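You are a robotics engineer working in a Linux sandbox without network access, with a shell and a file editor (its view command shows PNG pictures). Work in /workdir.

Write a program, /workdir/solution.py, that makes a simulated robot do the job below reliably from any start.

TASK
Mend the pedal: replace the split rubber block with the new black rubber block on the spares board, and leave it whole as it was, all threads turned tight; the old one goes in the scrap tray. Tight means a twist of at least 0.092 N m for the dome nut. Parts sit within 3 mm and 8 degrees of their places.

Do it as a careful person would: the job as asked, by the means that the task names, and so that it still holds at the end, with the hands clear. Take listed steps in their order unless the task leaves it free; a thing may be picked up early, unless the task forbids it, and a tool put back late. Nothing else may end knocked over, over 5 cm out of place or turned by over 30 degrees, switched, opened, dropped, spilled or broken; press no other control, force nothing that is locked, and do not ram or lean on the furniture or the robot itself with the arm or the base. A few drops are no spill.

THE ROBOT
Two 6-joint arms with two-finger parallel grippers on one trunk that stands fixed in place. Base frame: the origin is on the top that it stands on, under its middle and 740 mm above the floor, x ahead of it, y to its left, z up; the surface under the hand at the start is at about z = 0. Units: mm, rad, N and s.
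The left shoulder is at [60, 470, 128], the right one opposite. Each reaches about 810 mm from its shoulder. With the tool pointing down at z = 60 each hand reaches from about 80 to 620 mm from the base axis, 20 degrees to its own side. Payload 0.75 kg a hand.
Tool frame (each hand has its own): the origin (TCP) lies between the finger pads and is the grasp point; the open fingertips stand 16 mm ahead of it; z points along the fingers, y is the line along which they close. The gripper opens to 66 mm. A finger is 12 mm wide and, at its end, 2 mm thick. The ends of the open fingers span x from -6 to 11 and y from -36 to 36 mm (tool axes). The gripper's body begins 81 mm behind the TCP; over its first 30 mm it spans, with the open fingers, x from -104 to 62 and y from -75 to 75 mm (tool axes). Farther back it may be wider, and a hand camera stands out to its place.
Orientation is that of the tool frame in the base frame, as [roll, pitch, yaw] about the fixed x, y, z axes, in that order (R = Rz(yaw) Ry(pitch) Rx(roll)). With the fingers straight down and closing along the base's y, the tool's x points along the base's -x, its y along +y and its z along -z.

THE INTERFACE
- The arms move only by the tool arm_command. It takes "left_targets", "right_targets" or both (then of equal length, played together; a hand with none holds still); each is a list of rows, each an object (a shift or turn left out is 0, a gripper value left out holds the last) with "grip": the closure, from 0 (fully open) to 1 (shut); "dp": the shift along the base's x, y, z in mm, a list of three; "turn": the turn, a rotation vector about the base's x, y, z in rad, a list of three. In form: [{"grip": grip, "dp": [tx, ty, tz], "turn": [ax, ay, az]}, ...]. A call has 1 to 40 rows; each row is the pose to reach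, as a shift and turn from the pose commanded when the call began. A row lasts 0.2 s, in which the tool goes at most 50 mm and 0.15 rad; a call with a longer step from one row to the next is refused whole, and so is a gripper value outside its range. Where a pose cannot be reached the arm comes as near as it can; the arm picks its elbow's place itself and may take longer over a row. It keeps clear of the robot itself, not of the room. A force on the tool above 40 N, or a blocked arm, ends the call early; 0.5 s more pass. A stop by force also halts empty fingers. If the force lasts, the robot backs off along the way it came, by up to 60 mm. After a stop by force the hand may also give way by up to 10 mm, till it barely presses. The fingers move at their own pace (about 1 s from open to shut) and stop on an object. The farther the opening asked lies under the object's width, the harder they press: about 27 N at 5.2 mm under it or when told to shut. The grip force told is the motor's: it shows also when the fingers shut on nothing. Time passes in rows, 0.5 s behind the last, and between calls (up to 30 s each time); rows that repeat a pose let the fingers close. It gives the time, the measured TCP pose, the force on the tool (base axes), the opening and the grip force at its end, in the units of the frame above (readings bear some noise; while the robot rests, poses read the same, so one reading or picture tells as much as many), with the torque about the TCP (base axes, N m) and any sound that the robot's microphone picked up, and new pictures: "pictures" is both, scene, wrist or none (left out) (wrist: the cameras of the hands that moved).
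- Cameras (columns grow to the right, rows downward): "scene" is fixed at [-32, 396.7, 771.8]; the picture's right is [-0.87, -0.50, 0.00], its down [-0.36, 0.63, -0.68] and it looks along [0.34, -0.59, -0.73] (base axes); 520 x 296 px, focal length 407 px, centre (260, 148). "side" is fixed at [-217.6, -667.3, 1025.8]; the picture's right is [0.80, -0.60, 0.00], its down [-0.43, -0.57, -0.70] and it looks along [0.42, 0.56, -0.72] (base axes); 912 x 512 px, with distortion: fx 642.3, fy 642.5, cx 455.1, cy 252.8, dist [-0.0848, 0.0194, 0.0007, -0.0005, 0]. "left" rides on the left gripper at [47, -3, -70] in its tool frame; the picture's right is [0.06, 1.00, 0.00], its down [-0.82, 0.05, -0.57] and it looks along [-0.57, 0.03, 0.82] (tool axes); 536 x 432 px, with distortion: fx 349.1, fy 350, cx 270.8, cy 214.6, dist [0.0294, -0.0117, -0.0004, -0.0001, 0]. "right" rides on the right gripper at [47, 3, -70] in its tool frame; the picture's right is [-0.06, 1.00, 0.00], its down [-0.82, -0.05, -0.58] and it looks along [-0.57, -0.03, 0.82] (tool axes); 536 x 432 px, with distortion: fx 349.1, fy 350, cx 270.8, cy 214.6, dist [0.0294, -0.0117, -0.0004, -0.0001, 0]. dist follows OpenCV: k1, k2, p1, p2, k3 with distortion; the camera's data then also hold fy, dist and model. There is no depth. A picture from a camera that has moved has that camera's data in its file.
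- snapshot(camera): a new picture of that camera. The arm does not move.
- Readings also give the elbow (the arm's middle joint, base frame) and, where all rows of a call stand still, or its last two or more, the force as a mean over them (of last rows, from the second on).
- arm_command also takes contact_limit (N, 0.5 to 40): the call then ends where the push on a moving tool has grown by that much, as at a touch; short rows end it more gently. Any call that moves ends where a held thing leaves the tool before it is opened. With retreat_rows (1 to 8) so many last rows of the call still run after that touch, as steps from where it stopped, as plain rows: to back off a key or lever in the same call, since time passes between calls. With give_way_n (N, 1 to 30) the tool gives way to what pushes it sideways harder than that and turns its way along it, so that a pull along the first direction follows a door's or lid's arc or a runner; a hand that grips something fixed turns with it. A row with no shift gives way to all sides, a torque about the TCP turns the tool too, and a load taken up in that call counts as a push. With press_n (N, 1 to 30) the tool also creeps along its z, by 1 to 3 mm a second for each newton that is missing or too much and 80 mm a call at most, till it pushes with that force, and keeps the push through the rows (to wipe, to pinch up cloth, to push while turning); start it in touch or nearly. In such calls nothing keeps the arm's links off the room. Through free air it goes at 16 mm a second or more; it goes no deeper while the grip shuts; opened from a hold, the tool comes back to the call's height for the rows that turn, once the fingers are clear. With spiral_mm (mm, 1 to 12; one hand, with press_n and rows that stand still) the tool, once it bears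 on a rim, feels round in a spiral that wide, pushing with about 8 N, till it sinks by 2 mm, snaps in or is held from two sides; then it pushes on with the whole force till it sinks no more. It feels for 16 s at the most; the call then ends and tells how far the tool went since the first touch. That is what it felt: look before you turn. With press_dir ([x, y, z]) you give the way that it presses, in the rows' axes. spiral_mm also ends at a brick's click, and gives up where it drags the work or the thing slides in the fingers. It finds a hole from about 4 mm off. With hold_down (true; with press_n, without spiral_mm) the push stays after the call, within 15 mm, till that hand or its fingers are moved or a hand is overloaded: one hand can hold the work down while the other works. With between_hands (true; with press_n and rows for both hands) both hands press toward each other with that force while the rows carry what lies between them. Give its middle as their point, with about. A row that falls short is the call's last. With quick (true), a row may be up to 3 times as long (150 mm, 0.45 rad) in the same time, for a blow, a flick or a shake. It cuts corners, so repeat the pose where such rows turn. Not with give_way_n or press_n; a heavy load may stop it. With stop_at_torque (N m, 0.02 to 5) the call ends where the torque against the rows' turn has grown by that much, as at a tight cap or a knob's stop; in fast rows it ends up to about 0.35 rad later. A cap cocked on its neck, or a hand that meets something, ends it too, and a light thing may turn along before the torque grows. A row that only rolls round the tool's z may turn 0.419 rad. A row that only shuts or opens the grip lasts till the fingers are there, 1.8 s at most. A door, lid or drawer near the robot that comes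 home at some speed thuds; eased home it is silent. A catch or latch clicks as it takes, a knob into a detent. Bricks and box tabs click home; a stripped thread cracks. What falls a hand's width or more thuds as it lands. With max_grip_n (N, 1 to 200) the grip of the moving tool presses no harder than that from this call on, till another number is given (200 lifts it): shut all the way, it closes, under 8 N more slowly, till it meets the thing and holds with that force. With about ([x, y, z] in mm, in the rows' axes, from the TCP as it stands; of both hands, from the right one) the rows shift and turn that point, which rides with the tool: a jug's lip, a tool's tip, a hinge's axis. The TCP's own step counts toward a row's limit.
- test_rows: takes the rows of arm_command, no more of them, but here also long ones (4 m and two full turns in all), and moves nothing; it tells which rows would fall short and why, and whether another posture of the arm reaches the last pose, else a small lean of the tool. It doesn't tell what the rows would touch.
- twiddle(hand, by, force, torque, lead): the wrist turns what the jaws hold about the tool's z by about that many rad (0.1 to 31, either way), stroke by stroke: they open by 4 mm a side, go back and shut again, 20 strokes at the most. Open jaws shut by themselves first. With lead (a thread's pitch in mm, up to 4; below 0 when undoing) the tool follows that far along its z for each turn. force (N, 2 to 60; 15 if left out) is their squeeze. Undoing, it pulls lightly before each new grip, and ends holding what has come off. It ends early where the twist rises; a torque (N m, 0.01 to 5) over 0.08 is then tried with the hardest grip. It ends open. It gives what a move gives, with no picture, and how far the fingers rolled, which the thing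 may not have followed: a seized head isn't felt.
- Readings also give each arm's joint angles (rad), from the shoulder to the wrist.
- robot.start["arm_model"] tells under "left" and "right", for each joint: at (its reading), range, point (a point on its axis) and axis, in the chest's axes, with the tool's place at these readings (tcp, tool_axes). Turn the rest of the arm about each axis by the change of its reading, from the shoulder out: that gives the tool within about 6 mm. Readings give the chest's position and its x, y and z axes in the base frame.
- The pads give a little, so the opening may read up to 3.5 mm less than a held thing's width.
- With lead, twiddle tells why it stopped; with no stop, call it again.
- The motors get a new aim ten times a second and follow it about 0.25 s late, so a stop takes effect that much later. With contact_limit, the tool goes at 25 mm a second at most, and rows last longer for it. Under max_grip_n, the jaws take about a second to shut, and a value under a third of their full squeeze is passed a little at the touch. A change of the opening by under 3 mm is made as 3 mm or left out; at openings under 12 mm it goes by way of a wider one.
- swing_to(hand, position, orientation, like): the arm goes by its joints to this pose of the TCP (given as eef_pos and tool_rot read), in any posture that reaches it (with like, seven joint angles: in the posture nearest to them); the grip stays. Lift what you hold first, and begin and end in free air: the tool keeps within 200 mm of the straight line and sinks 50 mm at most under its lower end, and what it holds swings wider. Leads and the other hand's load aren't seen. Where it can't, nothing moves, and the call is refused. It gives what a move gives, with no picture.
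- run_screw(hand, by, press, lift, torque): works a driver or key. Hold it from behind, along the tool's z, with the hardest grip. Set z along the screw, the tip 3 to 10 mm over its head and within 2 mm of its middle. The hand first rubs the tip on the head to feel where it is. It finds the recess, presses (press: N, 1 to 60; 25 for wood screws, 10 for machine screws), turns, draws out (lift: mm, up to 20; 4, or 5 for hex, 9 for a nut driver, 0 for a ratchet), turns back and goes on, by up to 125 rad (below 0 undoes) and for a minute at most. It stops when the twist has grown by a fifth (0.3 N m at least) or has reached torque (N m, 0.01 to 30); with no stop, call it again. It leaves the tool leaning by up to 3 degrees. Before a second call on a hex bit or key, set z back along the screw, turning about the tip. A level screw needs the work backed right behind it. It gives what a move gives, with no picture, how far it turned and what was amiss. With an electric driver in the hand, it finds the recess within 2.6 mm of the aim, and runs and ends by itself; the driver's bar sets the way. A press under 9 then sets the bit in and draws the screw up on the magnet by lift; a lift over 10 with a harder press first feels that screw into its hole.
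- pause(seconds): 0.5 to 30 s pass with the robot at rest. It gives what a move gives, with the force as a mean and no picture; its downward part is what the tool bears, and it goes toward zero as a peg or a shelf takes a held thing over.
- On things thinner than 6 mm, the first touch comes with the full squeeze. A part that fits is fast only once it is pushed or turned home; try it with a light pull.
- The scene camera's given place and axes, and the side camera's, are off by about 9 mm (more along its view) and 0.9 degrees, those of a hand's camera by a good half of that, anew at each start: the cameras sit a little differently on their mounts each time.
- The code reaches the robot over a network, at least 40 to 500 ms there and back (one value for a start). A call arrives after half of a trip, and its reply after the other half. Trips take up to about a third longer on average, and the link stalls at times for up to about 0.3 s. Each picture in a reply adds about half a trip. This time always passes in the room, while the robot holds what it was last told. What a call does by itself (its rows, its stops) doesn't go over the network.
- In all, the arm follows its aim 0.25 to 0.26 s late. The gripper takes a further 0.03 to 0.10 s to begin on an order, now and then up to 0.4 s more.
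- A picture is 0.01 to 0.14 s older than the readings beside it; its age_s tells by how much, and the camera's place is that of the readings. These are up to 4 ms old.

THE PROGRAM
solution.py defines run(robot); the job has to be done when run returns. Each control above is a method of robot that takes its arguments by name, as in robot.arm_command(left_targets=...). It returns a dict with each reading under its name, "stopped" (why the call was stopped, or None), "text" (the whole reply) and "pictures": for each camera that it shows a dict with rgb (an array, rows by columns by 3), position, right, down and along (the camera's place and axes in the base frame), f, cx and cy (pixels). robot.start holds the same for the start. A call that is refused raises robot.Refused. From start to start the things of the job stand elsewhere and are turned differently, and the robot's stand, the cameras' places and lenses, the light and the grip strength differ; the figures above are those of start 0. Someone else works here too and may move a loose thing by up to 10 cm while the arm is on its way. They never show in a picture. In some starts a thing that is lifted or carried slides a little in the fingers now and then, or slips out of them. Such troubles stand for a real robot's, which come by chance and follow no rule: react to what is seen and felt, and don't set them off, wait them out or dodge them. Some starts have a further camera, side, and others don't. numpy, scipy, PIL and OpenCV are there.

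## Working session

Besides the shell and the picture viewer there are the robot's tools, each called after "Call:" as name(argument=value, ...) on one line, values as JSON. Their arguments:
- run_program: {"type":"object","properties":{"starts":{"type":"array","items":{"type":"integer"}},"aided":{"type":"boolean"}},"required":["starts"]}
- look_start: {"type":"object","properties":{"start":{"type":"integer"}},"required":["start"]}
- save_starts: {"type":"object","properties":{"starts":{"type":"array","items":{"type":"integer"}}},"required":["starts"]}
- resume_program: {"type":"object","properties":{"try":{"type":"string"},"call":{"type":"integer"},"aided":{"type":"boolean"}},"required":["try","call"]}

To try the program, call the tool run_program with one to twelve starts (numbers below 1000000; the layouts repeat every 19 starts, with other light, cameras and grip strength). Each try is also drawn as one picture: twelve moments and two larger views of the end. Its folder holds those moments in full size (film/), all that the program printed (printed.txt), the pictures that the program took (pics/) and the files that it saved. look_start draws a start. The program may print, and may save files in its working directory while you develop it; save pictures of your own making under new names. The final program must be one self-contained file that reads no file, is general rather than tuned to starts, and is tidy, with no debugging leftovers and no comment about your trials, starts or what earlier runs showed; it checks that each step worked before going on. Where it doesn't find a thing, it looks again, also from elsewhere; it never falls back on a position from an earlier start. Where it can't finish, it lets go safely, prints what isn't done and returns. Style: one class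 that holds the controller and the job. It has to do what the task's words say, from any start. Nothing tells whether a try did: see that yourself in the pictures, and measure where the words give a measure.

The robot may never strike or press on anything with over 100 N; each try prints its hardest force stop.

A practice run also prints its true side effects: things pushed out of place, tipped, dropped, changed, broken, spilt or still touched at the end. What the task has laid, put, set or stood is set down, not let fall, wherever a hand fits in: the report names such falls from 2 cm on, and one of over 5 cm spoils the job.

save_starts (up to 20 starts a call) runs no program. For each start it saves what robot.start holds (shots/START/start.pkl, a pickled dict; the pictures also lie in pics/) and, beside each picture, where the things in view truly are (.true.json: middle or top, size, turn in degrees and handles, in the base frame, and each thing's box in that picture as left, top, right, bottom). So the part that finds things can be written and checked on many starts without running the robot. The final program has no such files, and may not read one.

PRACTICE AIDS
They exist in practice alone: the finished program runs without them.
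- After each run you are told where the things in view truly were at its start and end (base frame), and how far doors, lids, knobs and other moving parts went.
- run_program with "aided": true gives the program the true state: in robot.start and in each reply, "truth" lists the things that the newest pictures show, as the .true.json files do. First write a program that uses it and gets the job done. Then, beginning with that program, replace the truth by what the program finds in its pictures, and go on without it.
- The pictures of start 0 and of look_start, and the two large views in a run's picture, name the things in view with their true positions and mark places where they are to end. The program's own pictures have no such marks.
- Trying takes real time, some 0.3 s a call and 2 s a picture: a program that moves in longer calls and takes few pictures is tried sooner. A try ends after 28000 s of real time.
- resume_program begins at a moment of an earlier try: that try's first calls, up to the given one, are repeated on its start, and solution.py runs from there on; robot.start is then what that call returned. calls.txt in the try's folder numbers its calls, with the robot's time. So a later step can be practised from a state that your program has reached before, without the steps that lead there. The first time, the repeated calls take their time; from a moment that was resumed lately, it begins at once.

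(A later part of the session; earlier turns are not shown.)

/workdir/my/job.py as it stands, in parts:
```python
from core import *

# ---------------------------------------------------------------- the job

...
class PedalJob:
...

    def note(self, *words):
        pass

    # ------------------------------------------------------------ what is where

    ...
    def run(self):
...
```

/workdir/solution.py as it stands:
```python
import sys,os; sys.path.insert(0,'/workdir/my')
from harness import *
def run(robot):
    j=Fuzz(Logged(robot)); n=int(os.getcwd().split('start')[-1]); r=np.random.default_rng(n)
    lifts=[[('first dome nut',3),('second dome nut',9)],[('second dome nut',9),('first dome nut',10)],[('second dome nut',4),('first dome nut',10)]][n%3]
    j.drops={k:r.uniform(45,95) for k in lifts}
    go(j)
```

```bash
cd /workdir && sed -n 521,1100p my/job.py
```

```text
        """Points round which a thing may be: where it was last, then where new pictures suggest."""
        def was_taken(point):
            return not self.free[cell_of(point)] and not self.support(point, thing)

        if thing.on:
            spot = self.where(thing)[:3, 3]
            yield np.r_[spot[:2], self.support(spot, thing) + thing.rests[0][2, 3]]
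        for fresh in (False, True)[bool(thing.on):]:
            views = self.survey() if fresh else self.views
            points = [pose[:3, 3] for pose in self.candidates(views, thing.shape, thing.rests, self.screens(thing))]
            yield from (sorted(points, key=was_taken) if thing.on else points)[:3]

    def find(self, thing):
        """Makes sure where the pedal is, and a thing: on its rod or anywhere on the table."""
        if not self.holder.sure:
            self.find_pedal()
        if not thing.sure and thing.on == 'pedal':
            view = self.look_at(self.where(thing)[:3, 3], 150, self.tries)
            self.see_pedal(view, thing)
            thing.sure = self.track(view, thing)
        thing.sure = thing.sure or any(self.inspect(thing, point) for point in self.guesses(thing))
        if not thing.sure:
            raise RuntimeError(f'the {thing.name} is not to be seen')

    # ------------------------------------------------------------ holding things

    def take(self, arm, thing):
        """Notes that a thing is now square between the fingers."""
        T = inv(self.tool(arm)) @ self.where(thing)
        face = T[:3, np.argmax(np.abs(T[1, :3]))]
        R = turn(np.cross(face * np.sign(face[1]), Y))
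        thing.pose, thing.on, arm.load = frame(T[:3, 3] * (1, 0, 1), R @ T[:3, :3]), 'arm', thing

    def leave(self, arm):
        """Notes that the held thing is now on its rod, if it is over it, or else on the table."""
        thing, T = arm.load, self.where(arm.load)
        thing.pose, thing.on, arm.load = T, 'table', None
        T = inv(self.pedal) @ T
        if norm(gap(T, thing.seat)[:2]) < 6:
            thing.pose, thing.on = flat(*thing.seat[:3, 3], yaw_of(T)), 'pedal'

    def holds(self, arm, thing):
        return -3.6 < self.width(arm) - thing.hold.across < (6 if thing.on == 'table' or arm.load else 2.5)

    def see_load(self, view):
        """Measures how the held thing lies between the fingers, in which it may have slid or swung."""
        thing, pinch = view.arm.load, flat(z=TIP - 4)
        if not self.holds(view.arm, thing):
            raise RuntimeError(f'the {thing.name} has slipped out')
        there, inside = view.camera @ inv(view.arm.mount) @ pinch, inv(pinch) @ thing.pose
        shape, cover = placed(inside, thing.shape), self.fingers_in(view)
        spread = (2, .3, 2, .005, .02 if thing.shape is NUT else .06, .01)
        found = fit(view, shape, there, spread, cover, (12, 6, 3, 3))
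        if found.score < .42:
            moves = itertools.product((-4, 0, 4), (-6, 0, 6), (-.4, -.2, 0, .2, .4))
            other = max((fit(view, shape, there @ frame((x, 0, z), turn(Y * swung)), spread, cover, (12, 6, 3, 3))
                         for x, z, swung in moves), key=lambda f: f.score * (f.length > found.length / 2))
            self.note('other', round(found.score, 2), round(other.score, 2))
            found = other if other.score > max(found.score + .15, .42) else found
        self.note('load', round(found.score, 2), int(found.length), untwist(inv(there) @ found.pose) * (1, 1, 1, 57, 57, 57))
        thing.pose = pinch @ inv(there) @ found.pose @ inside

    def strain(self, arm, thing, pose, lift, on_rod):
        """How awkward it is for an arm to hold a thing at a pose and to rise from it; infinite if it cannot."""
        give = .12 if thing.shape is NUT else .01 if on_rod else .05
        postures = [self.posture(arm, flat(z=z) @ pose, give) for z in (0, lift)]
        if any(q is None for q in postures):
            return np.inf
        blind = on_rod * 10 * max(0, .72 + (pose @ arm.mount)[2, 2])
        return blind + 5 * (1 + pose[2, 2]) + sum(.002 * q[5] ** 2 + max(0, .9 - q[2]) ** 2 for q in postures)

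    def clear(self, pose, thing, margin=9.):
        """Whether the open hand has room round a thing at that pose."""
        scene, tips = self.scene(thing), placed(pose, fingers(thing.hold.opening))
        return (apart(tips, TABLE) > 0 and apart(placed(pose, HAND_BODY), scene + TABLE) > margin
                and apart(tips, scene) > 1.5)

    def best_goal(self, arm, thing, held, place, bound=np.inf):
        """The strain and the pose of the easiest of a place's goals for a thing held like that; or None."""
        base = self.where(place.base) if place.base else flat()
        tools = base @ np.array(place.goals) @ inv(held)
        least = place.costs + 5 * (1 + tools[:, 2, 2])
        best = bound, None
        for k in np.argsort(least):
            if least[k] < best[0] - .02 and -tools[k, 2, 2] > np.cos(place.steepest + .1):
                strain = place.costs[k] + self.strain(arm, thing, tools[k], place.entry + 12, place.entry > 0)
                if strain < best[0] and self.clear(tools[k], thing, 9 if place.base else 18):
                    best = strain, place.goals[k]
        return None if best[1] is None else best

    def lift_for(self, thing):
        return ROD_TOP + 12 - thing.pose[2, 3] - thing.hold.foot if thing.on == 'pedal' else 25

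    def grasps(self, thing, there, askew=PI):
        """Ways to grasp a thing at a pose, the easiest first: strain, arm, twin, and the tool's pose on that.

        askew: the largest angle between the fingers and the thing's own downward direction.
        """
        hold, ways, choices = thing.hold, [], []
        if abs(there[2, 2]) > .7:
            ways = [(0, twin, side @ pointing_down(Z * hold.pinch, 0, lean)) for twin in hold.twins
                    for side in hold.sides for lean in (0, .2, -.2, .4, -.4, .6, -.6, .75, -.75)]
        else:
            skews = np.arange(12) * PI / 6 if thing.shape is NUT else (0, PI)
            for twin, skew, lean in itertools.product(hold.twins[:1 if thing.shape is NUT else 2], skews,
                                                      (0, .3, -.3, .52, -.52, .62, -.62, .7, -.7)):
                T = there @ twin
                tool = pointing_down(carry(T, Z * hold.pinch), np.arctan2(T[1, 2], T[0, 2]) + skew, lean)
                ways.append((2 * abs(np.sin(skew)), twin, inv(T) @ tool @ flat(x=-3.5)))
        for (cost, twin, grasp), arm, depth in itertools.product(ways, self.arms, (hold.depth, hold.depth / 3)):
            grasp = grasp @ flat(z=depth - TIP)
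            tool = there @ twin @ grasp
            if tool[2, 2] < -.7 and -grasp[2, 2] >= np.cos(askew):
                strain = self.strain(arm, thing, tool, self.lift_for(thing), thing.on == 'pedal')
                choices.append((cost + strain + 1 - depth / hold.depth, arm, twin, grasp))
        return sorted((choice for choice in choices if choice[0] < np.inf), key=lambda choice: choice[0])

    def can_stand_up(self, thing, there):
        """Whether a thing that lies at a pose could be grasped so that the hand can stand it on its foot."""
        return any(self.clear(there @ twin @ grasp, thing, 12) for _, _, twin, grasp in self.grasps(thing, there, .96))

    def best_grasp(self, thing, place):
        """The arm, the twin of the thing and the tool's pose on it that best take it to a place; or None."""
        there = self.where(thing)
        best, goals = (np.inf, None), {}
        for strain, arm, twin, grasp in self.grasps(thing, there):
            if strain < best[0] - .05 and self.clear(there @ twin @ grasp, thing):
                key = arm.name, (grasp.round(3) + 0.).tobytes()
                goals[key] = goal = goals[key] if key in goals else self.best_goal(arm, thing, inv(grasp), place, best[0] - strain)
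                if goal and strain + goal[0] < best[0]:
                    best = strain + goal[0], (arm, twin, grasp)
        return best[1]

    def use(self, arm):
        """Gets the other arm out of the way."""
        for other in self.arms:
            if other is not arm and norm(self.joints(other) - self.home(other)) > .2:
                self.travel(other, self.home(other))

    def come_to(self, arm, thing, target):
        """Brings the open fingers round a thing, looking on the way. target() is the tool's pose there."""
        self.use(arm)
        self.travel(arm, self.reach(arm, target() @ flat(z=-50)), thing.hold.opening)
        for back in (50, 25):
            self.go(arm, target() @ flat(z=-back), near=2, tries=2)
            self.see(self.look(arm), thing)
        self.go(arm, target(), step=8)

    def close_on(self, arm, thing):
        self.grip(arm, 0)
        if not self.holds(arm, thing):
            thing.sure = False
            raise RuntimeError(f'the fingers missed the {thing.name}')

    def rise(self, arm, by, step=6., until=None):
        self.follow(arm, self.line(arm, self.joints(arm), flat(z=by) @ self.tool(arm), step), until=until)

    def pick(self, arm, thing, grasp):
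        self.come_to(arm, thing, lambda: self.where(thing) @ grasp)
        self.see(self.look(arm), thing)
        self.close_on(arm, thing)
        lift = self.lift_for(thing)
        self.take(arm, thing)
        self.rise(arm, lift)

    def hover(self, arm, place, goal):
        """Brings the held thing just over its goal, looking on the way. Gives the goal in the base frame."""
        def there():
            return self.where(place.base) @ goal if place.base else goal

        def tool(height):
            return flat(z=place.entry + height) @ there() @ inv(arm.load.pose)

        self.use(arm)
        aside = frame(tool(22)[:3, 0] * (-25, -25, 0)) @ tool(22)
        hides_rod = place.entry > 20 and self.room(arm, [self.reach(arm, aside)]) > 9
        start = aside if hides_rod else tool(22)
        if norm(gap(self.tool(arm), start)[:3]) > 40:
            self.travel(arm, self.reach(arm, start))
        if hides_rod:
            self.go(arm, aside, near=3, step=8, tries=2)
            self.see_pedal(self.look(arm))
        for height, near in ((22, 2), (5, .7), (5, .7), (5, .7)):
            self.go(arm, tool(height), near=near, step=8)
            view = self.look(arm)
            self.see_load(view)
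            if place.base and not hides_rod:
                self.see(view, place.base)
            off = gap(self.tool(arm), tool(5))
            self.note('hover', off * (1, 1, 1, 57, 57, 57))
            if norm(off[:2]) < (.8 if place.entry else 4) and height == 5:
                break
        return there()

    def lower(self, arm, pose, step=2.):
        """Lowers the held thing toward a pose, and tells by how much it stays above."""
        self.follow(arm, self.line(arm, self.joints(arm), pose @ inv(arm.load.pose), step))
        off = gap(self.where(arm.load), pose)
        self.note('lower', off * (1, 1, 1, 57, 57, 57), self.reading[arm.name + '_wrist_force'])
        return off[2]

    def thread(self, arm, place, goal):
        """Gets the held thing onto the end of its rod, feeling round for the hole if it stays on the rim."""
        depth = 13 if place.entry > 20 else 7
        for _ in range(4):
            there = self.hover(arm, place, goal)
            target, sank = flat(z=place.entry - depth) @ there, False
            if self.lower(arm, target) > depth / 2 + 1.3:
                self.follow(arm, [self.joints(arm)] * 2, until='', press_n=4, spiral_mm=3, press_dir=[0, 0, -1])
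                sank = 'it sank' in (self.reading['stopped'] or '')
                self.note('felt', gap(self.where(arm.load), target) * (1, 1, 1, 57, 57, 57))
            off = gap(self.where(arm.load), target)
            if off[2] < depth / 2 + (3.5 if sank else 2) and norm(off[:2]) < 4.5:
                return there
            self.rise(arm, 21 + depth - off[2])
        raise RuntimeError(f'the {arm.load.name} does not go onto its rod')

    def withdraw(self, arm):
        self.follow(arm, self.line(arm, self.joints(arm), self.tool(arm) @ flat(z=-35), 8))

    def put(self, arm, place, goal):
        thing = arm.load
        goal = (self.thread if place.entry else self.hover)(arm, place, goal)
        blocked = gap(self.where(thing), goal)[2] > 12 and self.lower(arm, flat(z=4) @ goal, 5) > 25
        if blocked or not 0 < place.entry <= 7 and self.lower(arm, flat(z=-3) @ goal) > 8:
            self.free[norm(CELLS - goal[:3, 3] * (1, 1, 0), axis=2) < 40] = 0
            raise RuntimeError(f'something is in the {thing.name}\'s way')
        self.leave(arm)
        self.grip(arm, thing.hold.opening)
        self.withdraw(arm)
        view, thing.sure = self.look(arm), False
        if thing.on == 'pedal':
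            self.see_pedal(view, thing)
        thing.sure = (self.examine if thing.shape is NUT and thing.on == 'table' else self.track)(view, thing)
        if not thing.sure:
            raise RuntimeError(f'the {thing.name} is not where it was put')

    def bring(self, thing, place):
        """Takes a thing to a place, by way of the table if one grasp won't do."""
        for _ in range(4):
            self.find(thing)
            if place.base:
                self.find(place.base)
            if thing.on != 'arm':
                choice = self.best_grasp(thing, place) or self.best_grasp(thing, self.free_place(thing, place))
                if choice is None:
                    break
                arm, twin, grasp = choice
                thing.pose = thing.pose @ twin
                self.note('grasp', thing.name, arm.name, rotvec((grasp @ spun(Y, PI))[:3, :3]), grasp[:3, 3])
                self.pick(arm, thing, grasp)
            arm = self.holder_of(thing)
            goal = self.best_goal(arm, thing, thing.pose, place)
            if goal:
                return self.put(arm, place, goal[1])
            self.note('relay')
            self.set_down(arm, place)
        raise RuntimeError(f'there is no way to take the {thing.name} to its place')

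    def set_down(self, arm, onward=None):
        place = self.free_place(arm.load, onward)
        goal = self.best_goal(arm, arm.load, arm.load.pose, place)
        if goal is None:
            raise RuntimeError(f'there is no room for the {arm.load.name}')
        self.put(arm, place, goal[1])

    # ------------------------------------------------------------ places

    def tray_place(self):
        """A place has goals, relative to its base, with their costs. A rod ends `entry` above the goal."""
        spots = [(x, y) for x in (-30, 0, 30) for y in (-15, 0, 15)]
        yaws = np.arange(8) * PI / 4
        return Record(base=self.tray, goals=[flat(x, y, 4 + 33, yaw) for x, y in spots for yaw in yaws],
                      costs=np.repeat(norm(spots, axis=1) / 300, len(yaws)), entry=0., steepest=1.)

    def free_place(self, thing, onward=None):
        """Spots of bare table, the better the roomier and the nearer to the pedal.

        onward: the place where the thing goes next; the arm nearest to it has to reach the spot.
        """
        def distance(points):
            return np.min([(points @ s.planes[:, :3].T + s.planes[:, 3]).max(-1) for s in self.scene(thing)], axis=0)

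        ways = [(0, thing.rests[0])]
        if thing.shape is NUT:
            ways += [(1, flat(z=2) @ spun(X, tilt)) for tilt in (.35, -.35)]
        if abs(self.where(thing)[2, 2]) < .7:
            ways.append((5, thing.rests[-1]))
        poses = np.array([flat(*spot, k * PI / 4) for spot in CELLS[::5, ::5][self.free[::5, ::5] > 20]
                          for k in range(8)]).reshape(-1, 4, 4)
        spots, corners = poses[:, :3, 3], thing.shape[0].points[::2]
        spans = {arm.name: norm((spots - arm.shoulder)[:, :2], axis=1) for arm in self.arms}
        awkward = norm(spots - self.pedal[:3, 3], axis=1) / 500 - np.minimum(distance(spots + Z * 115), 115) / 150
        if onward and onward.base:
            arm = self.nearer_arm(self.where(onward.base) @ onward.goals[0])
            awkward += np.maximum(spans[arm.name] - 530, 0) / 60
        goals, costs = [], []
        for cost, way in ways:
            under = carry(way, np.vstack([corners, corners / 2, 0 * Z])) * (1, 1, 0) + Z / 2
            under = under @ poses[:, :3, :3].transpose(0, 2, 1) + spots[:, None]
            room = np.minimum(distance(under) - 12, self.free[cell_of(under)]).min(1)
            cost = cost + awkward - np.minimum(room, 45) / 100
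            order = np.argsort(cost)
            best = sorted({k for span in spans.values() for k in order[((room > 12) & (span < 560))[order]][:160]})
            if way[2, 2] < .5:
                best = [k for k in best[::3] if self.can_stand_up(thing, poses[k] @ way)]
            goals += list(poses[best] @ way)
            costs += list(cost[best])
        if not goals:
            raise RuntimeError(f'there is no room for the {thing.name}')
        return Record(base=None, goals=goals, costs=np.array(costs) - min(costs), entry=0., steepest=1.)

    def rod_place(self, thing):
        goals = [thing.seat @ twin for twin in thing.hold.twins if twin[2, 2] > 0]
        return Record(base=self.holder, goals=goals, costs=np.zeros(len(goals)),
                      entry=ROD_TOP - thing.seat[2, 3] - thing.hold.foot, steepest=.4 if thing.shape is NUT else .7)

    def nearer_arm(self, pose):
        return min(self.arms, key=lambda arm: norm(pose[:3, 3] - arm.shoulder))

    # ------------------------------------------------------------ the nuts

    def wrench(self, arm, nut, roll):
        """The tool's pose on a nut that is on its rod, with the last joint at roll."""
        hold = nut.hold
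        q = self.reach(arm, pointing_down(carry(self.where(nut), Z * (hold.pinch - hold.depth + TIP))))
        T = forward(arm.shoulder, np.r_[q[:5], roll])
        return frame(carry(self.where(nut), Z * hold.pinch), T[:3, :3]) @ flat(z=hold.depth - TIP)

    def free_roll(self, arm, nut):
        """The widest range of the last joint in which the hand turns freely on a nut."""
        rolls, scene = np.linspace(-2.85, 2.85, 39), self.scene(nut)
        free = [apart(placed(self.wrench(arm, nut, roll), HAND_BODY), scene) > 14 for roll in rolls]
        runs = [[roll for roll, _ in run] for clear, run in itertools.groupby(zip(rolls, free), lambda pair: pair[1])
                if clear]
        run = max(runs, key=len, default=[])
        if len(run) < 10:
            raise RuntimeError(f'there is no room to turn the {nut.name}')
        return run[0], run[-1]

    def on_flats(self, arm, nut, limits):
        """The angle of the last joint, just inside the first limit, at which the fingers face the nut's flats."""
        turned = yaw_of(inv(self.wrench(arm, nut, limits[0])) @ self.where(nut))
        way = np.sign(limits[1] - limits[0])
        return limits[0] + way * (way * turned % HEX)

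    def come_to_nut(self, nut, way):
        """Gives the arm whose open fingers are now round the nut, and its limits for turning that way."""
        self.find(nut)
        arm = self.nearer_arm(self.where(nut))
        limits = self.free_roll(arm, nut)[::way]
        self.come_to(arm, nut, lambda: self.wrench(arm, nut, self.on_flats(arm, nut, limits)))
        return arm, limits

    def grip_nut(self, arm, nut, limits):
        """Takes a new grip on a nut, at the first limit of the last joint."""
        for _ in range(3):
            if self.width(arm) < nut.hold.opening - 4:
                self.grip(arm, nut.hold.opening)
            roll = self.on_flats(arm, nut, limits)
            self.follow(arm, self.roll(self.joints(arm), roll))
            pose = self.wrench(arm, nut, roll)
            if norm(gap(pose, self.tool(arm))[:3]) > 1.5:
                self.go(arm, pose, near=1.5, tries=3)
            self.close_on(arm, nut)
            if gap(self.tool(arm), pose)[2] < 4:
                break

    def turn_nut(self, arm, nut, to, step=.4, **options):
        """Turns the gripped nut till the last joint is at an angle, and tells whether it got there."""
        q = self.joints(arm)
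        through = self.follow(arm, self.roll(q, to, step), **options)
        angle = q[5] - self.joints(arm)[5]
        height = np.clip(nut.pose[2, 3] + angle / (2 * PI) * PITCH, NUT_SEAT, NUT_FREE)
        nut.pose = flat(*nut.seat[:2, 3], height, yaw_of(nut.pose) + angle)
        return through

    def undo(self, nut):
        """Unscrews a nut, and ends holding it over its rod."""
        arm, limits = self.come_to_nut(nut, -1)
        turns = (NUT_FREE - nut.pose[2, 3]) / PITCH + .35
        while turns > -4:
            self.grip_nut(arm, nut, limits)
            turns -= (self.joints(arm)[5] - limits[1]) / (2 * PI)
            self.turn_nut(arm, nut, limits[1])
            self.note('undo', nut.pose[2, 3], self.reading[arm.name + '_wrist_force'], self.width(arm))
            if turns < 0:
                before = self.tool(arm)
                self.rise(arm, 28, 4, until='left the tool')
                self.note('pull', gap(self.tool(arm), before), self.reading[arm.name + '_wrist_force'], self.width(arm))
                if self.tool(arm)[2, 3] - before[2, 3] > 15 and self.holds(arm, nut):
                    nut.pose = inv(self.pedal) @ self.tool(arm) @ inv(before) @ self.where(nut)
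                    return self.take(arm, nut)
                if self.holds(arm, nut):
                    self.follow(arm, self.line(arm, self.joints(arm), before, 4))
        raise RuntimeError(f'the {nut.name} does not come off')

    def pull_on(self, arm, nut, limits):
        """Turns a nut on a little with a new grip, and gives the twist that this took."""
        roll = min(self.joints(arm)[5] - .7, limits[1] - HEX - .3)
        self.grip_nut(arm, nut, (max(roll, limits[0]), limits[1]))
        twists = []
        for _ in range(3):
            self.turn_nut(arm, nut, self.joints(arm)[5] + .07, .05)
            twists.append(self.reading[arm.name + '_wrist_torque'][2])
        self.note('twist', twists, self.width(arm))
        if np.mean(twists) > TIGHT:
            nut.pose = nut.pose @ spun(Z, .14)
        return np.mean(twists)

    def do_up(self, nut):
        """Screws a nut down till it is tight, and gives the twist; None if it jams or finds no thread."""
        arm, limits = self.come_to_nut(nut, 1)
        snug, twists, turns = nut.pose[2, 3] < NUT_SEAT + 1.5, [0, 0], 0
        while min(twists[-2:]) < TIGHT and turns < 11 and len(twists) < 16:
            if snug:
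                twists.append(self.pull_on(arm, nut, limits))
                snug = twists[-1] > TIGHT / 2
            else:
                self.grip_nut(arm, nut, limits)
                turns += (limits[1] - self.joints(arm)[5]) / (2 * PI)
                snug = not self.turn_nut(arm, nut, limits[1], .4 if nut.pose[2, 3] > NUT_SEAT + 2 else .2,
                                         until='torque', stop_at_torque=.11)
                self.note('do up', nut.pose[2, 3], snug, self.reading[arm.name + '_wrist_torque'][2], self.width(arm))
        self.grip(arm, nut.hold.opening)
        self.withdraw(arm)
        return twists[-1] if nut.pose[2, 3] < NUT_SEAT + 1.2 and min(twists[-2:]) >= TIGHT else None

    # ------------------------------------------------------------ the steps

    def take_off(self, thing):
        """Takes a nut or the plate off the pedal, and sets it down on the table."""
        self.find(thing)
        if thing.on == 'pedal' and thing.shape is NUT:
            self.undo(thing)
        if thing.on == 'arm':
            self.set_down(self.holder_of(thing), self.rod_place(thing))
        elif thing.on == 'pedal':
            self.bring(thing, self.free_place(thing, self.rod_place(thing)))

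    def scrap(self, thing):
        for _ in range(2):
            self.find(thing)
            self.find(self.tray)
            if thing.on == 'table' and self.support(thing.pose[:3, 3], thing) == 4:
                return
            self.bring(thing, self.tray_place())
        raise RuntimeError(f'the {thing.name} does not stay in the tray')

    def put_on(self, thing):
        """Sets a block or the plate on its rods, and checks that it sits there."""
        for _ in range(3):
            self.find(thing)
            if thing.on == 'pedal':
                offs = [gap(thing.pose, goal) for goal in self.rod_place(thing).goals]
                if any(norm(off[:3]) < 3 and norm(off[3:]) < .12 for off in offs):
                    thing.pose = flat(*thing.seat[:3, 3], yaw_of(thing.pose))
                    return
            self.bring(thing, self.rod_place(thing))
        raise RuntimeError(f'the {thing.name} does not sit right')

    def fasten(self, nut):
        self.find(nut)
        if nut.on != 'pedal':
            self.bring(nut, self.rod_place(nut))
            nut.pose = flat(*nut.seat[:3, 3], yaw_of(nut.pose))
        twist = self.do_up(nut)
        if twist is None:
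            self.undo(nut)
            raise RuntimeError(f'the {nut.name} did not run down its thread')
        print(f'The {nut.name} is tight at about {twist:.2f} N m.')

    def recover(self):
        """After a mishap: notes what has been lost, lifts the hands clear and doubts what it knew."""
        self.reading = self.robot.pause(seconds=.5)
        for arm in self.arms:
            if arm.load and not self.holds(arm, arm.load):
                arm.load.sure = False
                self.leave(arm)
            if not arm.load:
                self.grip(arm, max(22, self.width(arm) + 6) if self.width(arm) < 55 else 66)
            if self.tool(arm)[2, 3] < 225:
                self.rise(arm, 235 - self.tool(arm)[2, 3], 8)
            self.reset(arm, self.motors(arm)[0])
        self.holder.sure = False
        for thing in self.things:
            thing.sure &= thing.on != 'table'

    def attempt(self, step, *things):
        """Runs a step till it works, and tells whether it did."""
        for self.tries in range(7):
            try:
                if self.tries:
                    self.recover()
                step(*things)
                return True
            except (RuntimeError, self.robot.Refused) as trouble:
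                self.note('TROUBLE', trouble)
                print(f'Trouble: {trouble}.')
        return False

    def let_go(self, arm):
        """Lowers the held thing where the hand is till it touches something, and opens."""
        bottom = min(s.points[:, 2].min() for s in placed(self.tool(arm), self.hand(arm)))
        path = self.line(arm, self.joints(arm), flat(z=-bottom) @ self.tool(arm), 5)
        self.follow(arm, path, until='', contact_limit=15)
        opening = arm.load.hold.opening
        self.leave(arm)
        self.grip(arm, opening)
        self.withdraw(arm)

    def clear_off(self):
        """Sets down what is still held, and takes both hands away from the work."""
        for arm in self.arms:
            if arm.load:
                (self.set_down if self.tries < 3 else self.let_go)(arm)
        for arm in self.arms:
            if norm(self.joints(arm) - self.home(arm)) > .2:
                self.travel(arm, self.home(arm))

    def run(self):
        first, second = self.nuts
        steps = [('find the pedal', self.get_ready),
                 ('find the scrap tray', self.find, self.tray),
                 ('find the new block', self.find, self.new),
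                 ('take off the first nut', self.take_off, first),
                 ('take off the second nut', self.take_off, second),
                 ('take off the end plate', self.take_off, self.plate),
                 ('put the split block in the tray', self.scrap, self.old),
                 ('fit the new block', self.put_on, self.new),
                 ('fit the end plate', self.put_on, self.plate),
                 ('fasten the second nut', self.fasten, second),
                 ('fasten the first nut', self.fasten, first)]
        while steps and self.attempt(*steps[0][1:]):
            del steps[0]
        self.attempt(self.clear_off)
        print('Not done: ' + '; '.join(step[0] for step in steps) + '.' if steps else 'The pedal is mended.')
```

```bash
cd /workdir/my && cat harness.py t14.py m.sh l.sh ed.py; ls; ./m.sh 032_start8 9 200 | tail -70
```

```text
import pickle,time,os,traceback,copy
from dbg import *
class Logged:
    """records calls"""
    def __init__(s,r): s.r=r; s.start=r.start; s.Refused=r.Refused; s.n=0; s.f=open('log.txt','w'); s.truth=None
    def __getattr__(s,name):
        def call(**k):
            s.n+=1
            try: o=getattr(s.r,name)(**k)
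            except s.Refused as e:
                s.note(f'#{s.n} {name} REFUSED',e); raise
            if name=='snapshot': s.truth=o.get('truth')
            h=k.get('hand') or ('left' if 'left_targets' in k else 'right' if 'right_targets' in k else None)
            if h and h+'_width' in o:
                keep=[l for l in o['text'].split('\n') if not l.startswith(('left_','right_','chest','t:','stops so far','left joints','right joints'))]
                ex={a:b for a,b in k.items() if not a.endswith('_targets') and name!='swing_to'}
                s.f.write(f"#{s.n} {name[:3]} {h[0]} r{len(k.get(h+'_targets',[]))} {ex or ''} t {o['t']} p {o[h+'_eef_pos']} F {o[h+'_wrist_force']} Tz {o[h+'_wrist_torque'][2]} w {o[h+'_width']} g {o[h+'_gripper_force']} q6 {o[h+'_joint angles'][6]} {'!! '+' / '.join(keep) if keep else ''}\n")
            else: s.f.write(f"#{s.n} {name} {k if name!='test_rows' else o['text']}\n")
            s.f.flush(); return o
        return call
    def note(s,*a): print(*a,file=s.f); s.f.flush()
from job import *
NAMES={'holder':'pedal holder','end plate':'pedal end plate','first dome nut':'dome nut','second dome nut':'dome nut','split block':'split rubber block','new block':'black rubber block','sound block':'black rubber block','scrap tray':'scrap tray'}
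MID={'holder':67,'end plate':5.2,'first dome nut':7.7,'second dome nut':7.7,'scrap tray':15}
class Dev(PedalJob):
    skip=0
    def note(s,*a): s.robot.note('   ',*a)
    def state(s):
        d={k:v for k,v in s.__dict__.items() if k not in('robot','views','pedal_fits','reading')}
        d['reading']={k:v for k,v in s.reading.items() if k!='pictures'}; d['calls']=s.robot.n
        fits=[a.finger_fits for a in s.arms]
        for a in s.arms: a.finger_fits=[]
        b=pickle.dumps(d)
        for a,f in zip(s.arms,fits): a.finger_fits=f
        return b
    def look(s,arm):
        v=super().look(arm)
        os.makedirs('st',exist_ok=True)
        pickle.dump((s.state(),arm.name,cv2.imencode('.webp',v.rgb,[cv2.IMWRITE_WEBP_QUALITY,101])[1],{k:x for k,x in v.__dict__.items() if k not in('rgb','arm')},s.robot.truth),open(f'st/v{s.robot.n}.pkl','wb'))
        if s.robot.truth and s.free is not None and len(s.pedal_fits)!=1 and getattr(s,'step',0)>0:
            for t in s.things:
                c=[u for u in s.robot.truth if u['name']==NAMES.get(t.name) and 'centre' in u]
                if t.on and c:
                    p=carry(s.where(t),Z*MID.get(t.name,0)); u=min(c,key=lambda u:norm(p-u['centre'])); e=np.array(u['centre'])-p
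                    key=(t.name,tuple(u['centre']))
                    if t.on=='arm' or (norm(e)>9 and (len(c)>1 or not u['name'].startswith(('dome','black'))) and key not in s.__dict__.setdefault('told',set())):
                        s.note('truth' if t.on=='arm' else 'OFF',t.name,t.on,u['centre'],'yaw',u['yaw'],'tilt',u.get('tilt'),'err',e.round(1)); s.__dict__.setdefault('told',set()).add(key)
        return v
    def attempt(s,step,*things):
        k=s.step=getattr(s,'count',0); 
        if k<s.skip: s.count=k+1; return True
        os.makedirs('st',exist_ok=True)
        open(f'st/s{k}.pkl','wb').write(s.state())
        if k==1: pickle.dump([{a:b for a,b in v.__dict__.items() if a!='arm'}|{'name':v.arm.name} for v in s.views],open('st/views.pkl','wb'))
        s.robot.note('STEP',k,step.__name__,[t.name for t in things],'after call',s.robot.n,'t',s.reading['t'])
        s.count=k+1
        if k>=getattr(s,'stop',99): raise SystemExit
        return super().attempt(step,*things)
def rundir(run): return sorted(glob.glob(f'/workdir/runs/{run}*'))[0]
def unstate(b,robot=None,cls=Dev):
    j=cls.__new__(cls); j.__dict__.update(pickle.loads(b)); j.views=[]; j.pedal_fits=[]
    for t in j.things:
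        if t.name.endswith('nut'): t.shape,t.hold,t.rests=NUT,NUT_HOLD,NUT_RESTS
        if t.name.endswith('plate'): t.shape,t.hold=PLATE,PLATE_HOLD
        if t.name.endswith('block'): t.hold,t.rests=BLOCK_HOLD,BLOCK_RESTS
    if robot is not None: j.robot=Logged(robot); j.robot.n=j.calls; j.reading={**j.reading,**robot.start}
    else: j.robot=Record(note=print,n=j.calls)
    return j
def restore(run,k,robot=None,cls=Dev):
    d=rundir(run); j=unstate(open(f'{d}/st/s{k}.pkl','rb').read(),robot,cls)
    if os.path.exists(d+'/st/views.pkl'):
        j.views=[Record(arm=j.arms[v['name']=='right'],**v) for v in pickle.load(open(d+'/st/views.pkl','rb'))]
    j.skip=k; j.count=0
    return j
def view(run,n):
    b,name,im,d,truth=pickle.load(open(f'{rundir(run)}/st/v{n}.pkl','rb')); j=unstate(b)
    v=Record(rgb=cv2.imdecode(im,1),arm=j.arms[name=='right'],truth=truth,**d); return j,v
def go(j):
    try: j.run()
    except SystemExit: pass
    except Exception: j.note('CRASH',traceback.format_exc()); print(traceback.format_exc())
def restore_at(run,n,robot):
    b,name,im,d,truth=pickle.load(open(f'{rundir(run)}/st/v{n}.pkl','rb')); j=unstate(b,robot)
    d=rundir(run); j.views=[Record(arm=j.arms[v['name']=='right'],**v) for v in pickle.load(open(d+'/st/views.pkl','rb'))]
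    j.skip=j.step; j.count=0
    return j,j.arms[name=='right']
class Fuzz(Dev):
    """lets chosen loads fall, to practise the recovery"""
    def take(s,arm,thing):
        super().take(arm,thing); s.origin=s.tool(arm)[:3,3].copy()
    def follow(s,arm,path,width=None,until=None,**o):
        key=arm.load and (arm.load.name,s.step)
        if key in s.drops and not o:
            for k,q in enumerate(path):
                if norm(forward(arm.shoulder,q)[:3,3]-s.origin)>s.drops[key]:
                    del s.drops[key]
                    super().follow(arm,path[:k+1]); s.note('DROP',key,s.where(arm.load)[:3,3])
                    super().follow(arm,[s.joints(arm)],arm.load.hold.across+8); super().follow(arm,[s.joints(arm)],0)
                    raise RuntimeError('practice drop')
        return super().follow(arm,path,width,until,**o)
from harness import *
import sys
ims=[]
for a in sys.argv[1:]:
    run,ns=a.split(':')
    for n in map(int,ns.split(',')):
        j,v=view(run,n); j.note=lambda *a:None
        if v.arm.load:
            try: j.see_load(v)
            except RuntimeError: pass
        sh=[s for t in j.things if t.on and (t.hold is not None or t is j.holder) for s in placed(j.where(t),t.shape)]
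        ims.append(draw(v,sh,j.fingers_in(v),sc=1,txt=n))
save(grid(ims,3))
#!/bin/bash
# m.sh run step [width]: compact log of one step; runs of fits are cut to the best
awk -v s="$2" '/^STEP/{on=($2==s)} on' /workdir/runs/$1/log.txt | grep -v "^    go \|^    undo\|^    do up\|^    other" | grep "^[^#]\|!!\|snapshot" | sed 's/  */ /g; s/\[ /[/g; s/ \]/]/g; s/; the commanded.*//; s/ p \[.*Tz/ Tz/; s/ snapshot.*: /:/; s/ dome nut//' | awk '/^ fit/{n++; sc=($3+0>0)?$3:$4; if(n==1||sc>b){b=sc;l=$0}; next} {if(n){print l (n>1?" /"n:""); n=0}; print} END{if(n)print l}' | awk '/^#.*}$/{printf "%s", $1; next}{print}' | cut -c1-${3:-120}
#!/bin/bash
# l.sh run [width] : short log of a run (exact folder name if there is one)
ds=/workdir/runs/${1}; [ -d $ds ] || ds=$(ls -d /workdir/runs/${1}*)
for d in $ds; do echo $d
grep -v "^    go \|^    cal " $d/log.txt | grep "^[^#]\|!!\|REFUSED" | sed 's/  */ /g; s/\[ /[/g; s/ \]/]/g; s/; the commanded.*//; s/ p \[.*Tz/ Tz/' | cut -c1-${2:-160}; done
class F:
    def __init__(s,n): s.n=n; s.s=open(n).read()
    def rep(s,a,b):
        assert s.s.count(a)==1,(s.s.count(a),a)
        s.s=s.s.replace(a,b)
    def between(s,a,b,new):
        assert s.s.count(a)==1,(s.s.count(a),a)
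        i=s.s.index(a); k=s.s.index(b,i); s.s=s.s[:i]+new+s.s[k:]
    def save(s): open(s.n,'w').write(s.s)
__pycache__
arm.py
bundle.py
cal.pkl
core.py
dbg.py
e1.py
e2.py
e3.py
e4.py
e5.py
e6.py
e7.py
e8.py
ed.py
geo.py
harness.py
job.py
kin.py
l.sh
m.sh
mont.py
mount.pkl
old
plan.py
t1.py
t10.py
t11.py
t12.py
t13.py
t14.py
t15.py
t16.py
t17.py
t18.py
t19.py
t2.py
t20.py
t21.py
t22.py
t23.py
t24.py
t25.py
t26.py
t27.py
t28.py
t29.py
t3.py
t30.py
t4.py
t5.py
t6.py
t7.py
t8.py
t9.py
v.py
vis.py
x.py
x2.py
x3.py
z1.png
z2.png
STEP 9 fasten ['second'] after call 306 t 672.9
#308:'left'} match 0.57 1.06 [226.78 35.99 0.] 1.0
 match 0.5 1.06 [220.93 32.21 6.] 0.0
 fit second 0.37 52 0.54 [1.2 0.74 0.04 -0. 0. -0.5] 1.0 /3
#310:'left'} fit second 0.37 62 0.55 [-0.3 -0.53 0.16 -0. 0. 0.11] 1.0 /21
 grasp second left [0. -0. 0.] [0. 0. 19.2]
#313:'left'} fit second 0.35 67 0.92 [-1.39 1.75 0.62 0.01 -0.02 -0.3] 1.0
#315:'left'} fit second 0.26 77 0.49 [0.08 -0.58 0.73 0.01 -0.03 -0.44] 1.0
#320:'left'} fit second 0.18 100 0.4 [0.6 2.71 0.72 0.03 -0.01 1.02] 1.0
 TROUBLE the second is not where it was
#328:'left'}#330:'left'} match 0.63 1.07 [226.89 36.4 0.] 1.0
 match 0.57 1.08 [220.42 33.3 6.] 0.0
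 fit second 0.37 43 0.6 [1.37 0.07 0.02 -0. -0. 0.18] 1.0 /3
#332:'left'} fit second 0.32 74 0.47 [-1.08 -1.1 0.6 0.01 -0.02 -0.5] 1.0 /21
 grasp second left [0. -0. 0.] [0. 0. 19.2]
#336:'left'} fit second 0.36 67 0.9 [-0.31 1.58 0.58 0.01 -0.01 0.27] 1.0
#339:'left'} fit second 0.19 80 0.44 [0.85 3.25 -0.08 0. 0. 0.55] 1.0
 TROUBLE the second is not where it was
#347:'left'}#349:'left'} match 0.87 1.07 [227.25 34.66 0.] 1.0
 match 0.75 1.07 [224.88 29.07 6.] 0.0
 fit second 0.46 52 0.85 [0.45 -1.29 0.33 -0. -0. -0.47] 1.0 /3
#351:'left'} fit second 0.4 62 0.58 [-0.01 -0.76 0.47 0. -0.02 0.31] 1.0 /21
 grasp second left [0. -0. 0.] [0. 0. 19.2]
#355:'left'} fit second 0.36 67 0.82 [-0.37 2.33 0.6 0.01 -0.01 -0.28] 1.0
#358:'left'} fit second 0.29 79 0.37 [0.17 -0.71 0.91 0.02 -0.01 -0.38] 1.0
#363:'left'} fit second 0.17 87 0.34 [-1.91 2.52 0.55 0.01 -0.01 -1.44] 1.0
 TROUBLE the second is not where it was
#371:'left'}#373:'left'} match 0.87 1.09 [227.44 34.85 0.] 1.0
 match 0.76 1.07 [225.63 29.25 6.] 0.0
 match 0.31 0.32 [326.45 -227.41 6.] 0.0
 fit second 0.45 43 0.85 [0.15 -0.18 0.15 -0. -0. -0.7] 1.0 /3
#375:'left'} fit second 0.36 59 0.85 [0.42 0.95 0.15 -0. -0.01 0.6] 1.0 /21
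 grasp second left [0. -0. 0.] [0. 0. 19.2]
#379:'left'} fit second 0.35 67 0.92 [-0.93 0.01 0.64 0.01 -0.02 -0.85] 1.0
#382:'left'} fit second 0.27 79 0.42 [0.13 -0.54 0.92 0.03 -0.01 -0.16] 1.0
#387:'left'} fit second 0.2 98 0.47 [-0.45 2.05 -0.02 0.03 -0.01 0.38] 1.0
 TROUBLE the second is not where it was
#395:'left'}#397:'left'} match 0.8 1.07 [227.25 35.76 0.] 1.0
 match 0.63 1.06 [220.72 33.12 6.] 0.0
 fit second 0.3 50 0.7 [-0.69 2.36 -0.07 0.01 -0. -0.18] 1.0 /3
#399:'left'} fit second 0.32 73 0.93 [1.05 -2.17 0.38 -0. 0. -0.03] 1.0 /21
 grasp second left [0. -0. 0.] [0. 0. 19.2]
#402:'left'} fit second 0.34 67 0.83 [-0.35 -0.23 0.63 0.01 -0.02 -0.03] 1.0
#404:'left'} fit second 0.28 79 0.47 [0.2 0.12 1.06 0.03 -0.02 -0.04] 1.0
#406:'left'} fit second 0.18 99 0.41 [0.07 2.29 0.31 0.04 0. 0.68] 1.0
 TROUBLE the second is not where it was
#414:'left'}#416:'left'} match 0.7 1.07 [227.34 36.44 0.] 1.0
 match 0.54 1.08 [220.41 34.37 6.] 0.0
 fit second 0.33 40 0.64 [-0.7 2.73 -0.06 0. 0. -0.25] 1.0 /3
#418:'left'} fit second 0.37 60 0.86 [0.88 -2.46 0.28 -0.01 -0.01 0.49] 1.0 /21
 grasp second left [0. -0. 0.] [0. 0. 19.2]
#421:'left'} fit second 0.33 67 0.81 [-0.23 -0.5 0.57 0. -0.01 -0.34] 1.0
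#424:'left'} fit second 0.17 80 0.38 [0.54 3.59 0.18 -0.02 0. -2.34] 1.0
 TROUBLE the second is not where it was
#432:'left'}#434:'left'} match 0.92 1.07 [226.96 35.34 0.] 1.0
 match 0.7 1.07 [220.19 33.93 6.] 0.0
 fit second 0.39 49 0.92 [-0.05 0.11 0.17 -0.01 -0. -0.45] 1.0 /3
#436:'left'} fit second 0.28 60 0.66 [-0.41 0.62 0.48 0.01 -0.02 0.52] 1.0 /21
#439:'left'}#441:'left'}#443:'left'}#445:'left'}#449:'right'}#451:'right'}#453:'right'}#455:'right'}#458:'left'} match 0.8 1.07 [226.74 35.74 0.] 1.0
 match 0.62 1.07 [219.84 35.04 6.] 0.0
 fit second 0.32 51 0.69 [0.63 2.89 -0.14 0. -0. -0.17] 1.0 /3
#460:'left'} fit second 0.27 59 0.79 [-1.33 -2.48 0.44 0.02 -0.01 -0.] 1.0 /21
#462:'left'}#464:'left'} TROUBLE the second is not to be seen
```

```bash
cd /workdir/my && python t14.py 032_start8:313,315,320,339,387,436
```

```text
(no output)
```

View /workdir/my/z1.png

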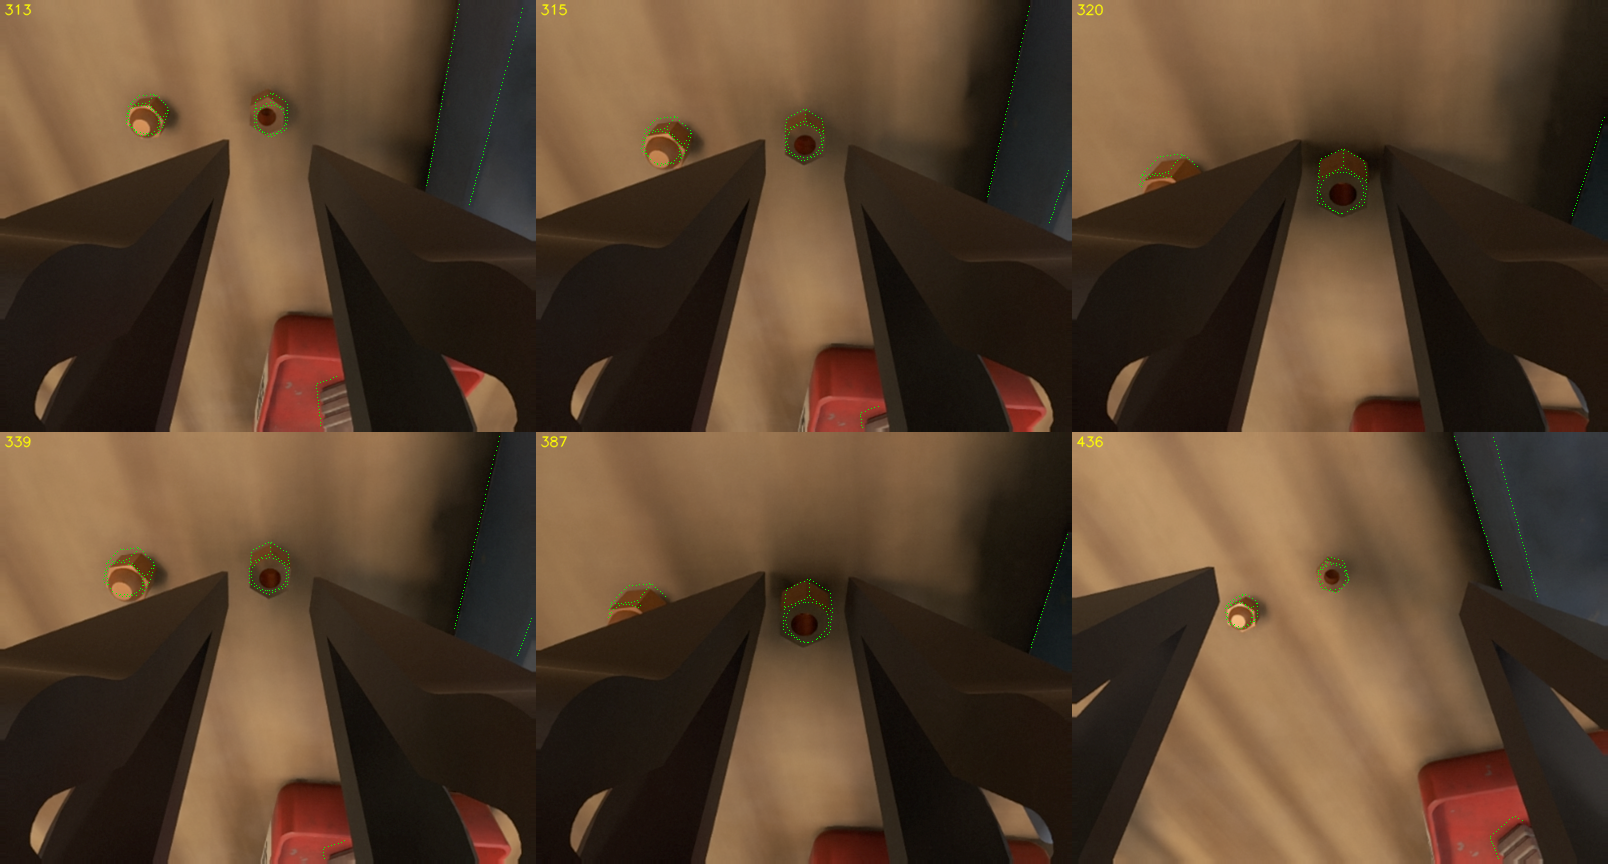

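```bash
cd /workdir/my && cat > build.py <<'E'
import re
core=open('/workdir/my/core.py').read(); job=open('/workdir/my/job.py').read()
job=job.replace('from core import *\n\n','').replace("    def note(self, *words):\n        pass\n\n","")
job=''.join(l for l in job.splitlines(True) if not l.lstrip().startswith('self.note('))
head='''"""Mends the pedal: swaps its split rubber block for the new one and does up both dome nuts.

The hands' cameras find everything. Shapes of the parts are fitted to the pictures' edges, and pictures of the
fingers and of the pedal from several sides tell the errors of each arm and camera. Each step checks its result;
after a mishap the hands lift clear, the things are looked for anew and the step is tried again.
"""
'''
open('/workdir/my/final.py','w').write(head+core+'\n\n'+job+'\n\ndef run(robot):\n    PedalJob(robot).run()\n')
E
python build.py && python -m pyflakes final.py; python -m py_compile final.py; awk 'length>120{print FILENAME": "FNR": "length}' final.py; wc final.py; cp final.py ../solution.py; cp job.py old/job_032.py; cp core.py old/core_032.py; ./m.sh 032_start8 4 160 | head -60
```

```text
final.py: 1007: 121
final.py: 1010: 124
final.py: 1148: 131
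 1550  9485 77399 final.py
STEP 4 take_off ['second'] after call 122 t 301.7
#127:'left'} pedal 0.61 493 [-0.1 -0.45 -0.45 -0.14 -0.41 -0.21]
#130:'left'} pedal 0.59 522 [-0.18 0.26 0.4 0.05 -0.14 -0.09]
 pull [0.46 0.75 26.9 0. -0. 0.01] [-2.7, 5.3, -2.6] 11.2
 DROP ('second', 4) [293. 23.93 168.66]
#168 arm l r1 t 419.1 Tz -0.02 w 20.2 g 0.1 q6 0.386 !! heard: thud
 TROUBLE practice drop
#177:'left'} OFF second table [225.0, 34.0, 8.0] yaw 169.0 tilt 180 err [-68.2 10.4 -167.4]
#179:'left'} match 0.54 1.06 [226.21 36.67 0.] 1.0
 match 0.44 1.06 [219.93 33.14 6.] 0.0
 fit second 0.3 54 0.51 [-1.09 1.02 -0.05 0. 0. 1.02] 1.0 /3
#181:'left'} fit second 0.33 74 0.5 [2.18 -3.94 0.65 0.01 -0.02 0.42] 1.0
python3.13: No module named pyflakes
```

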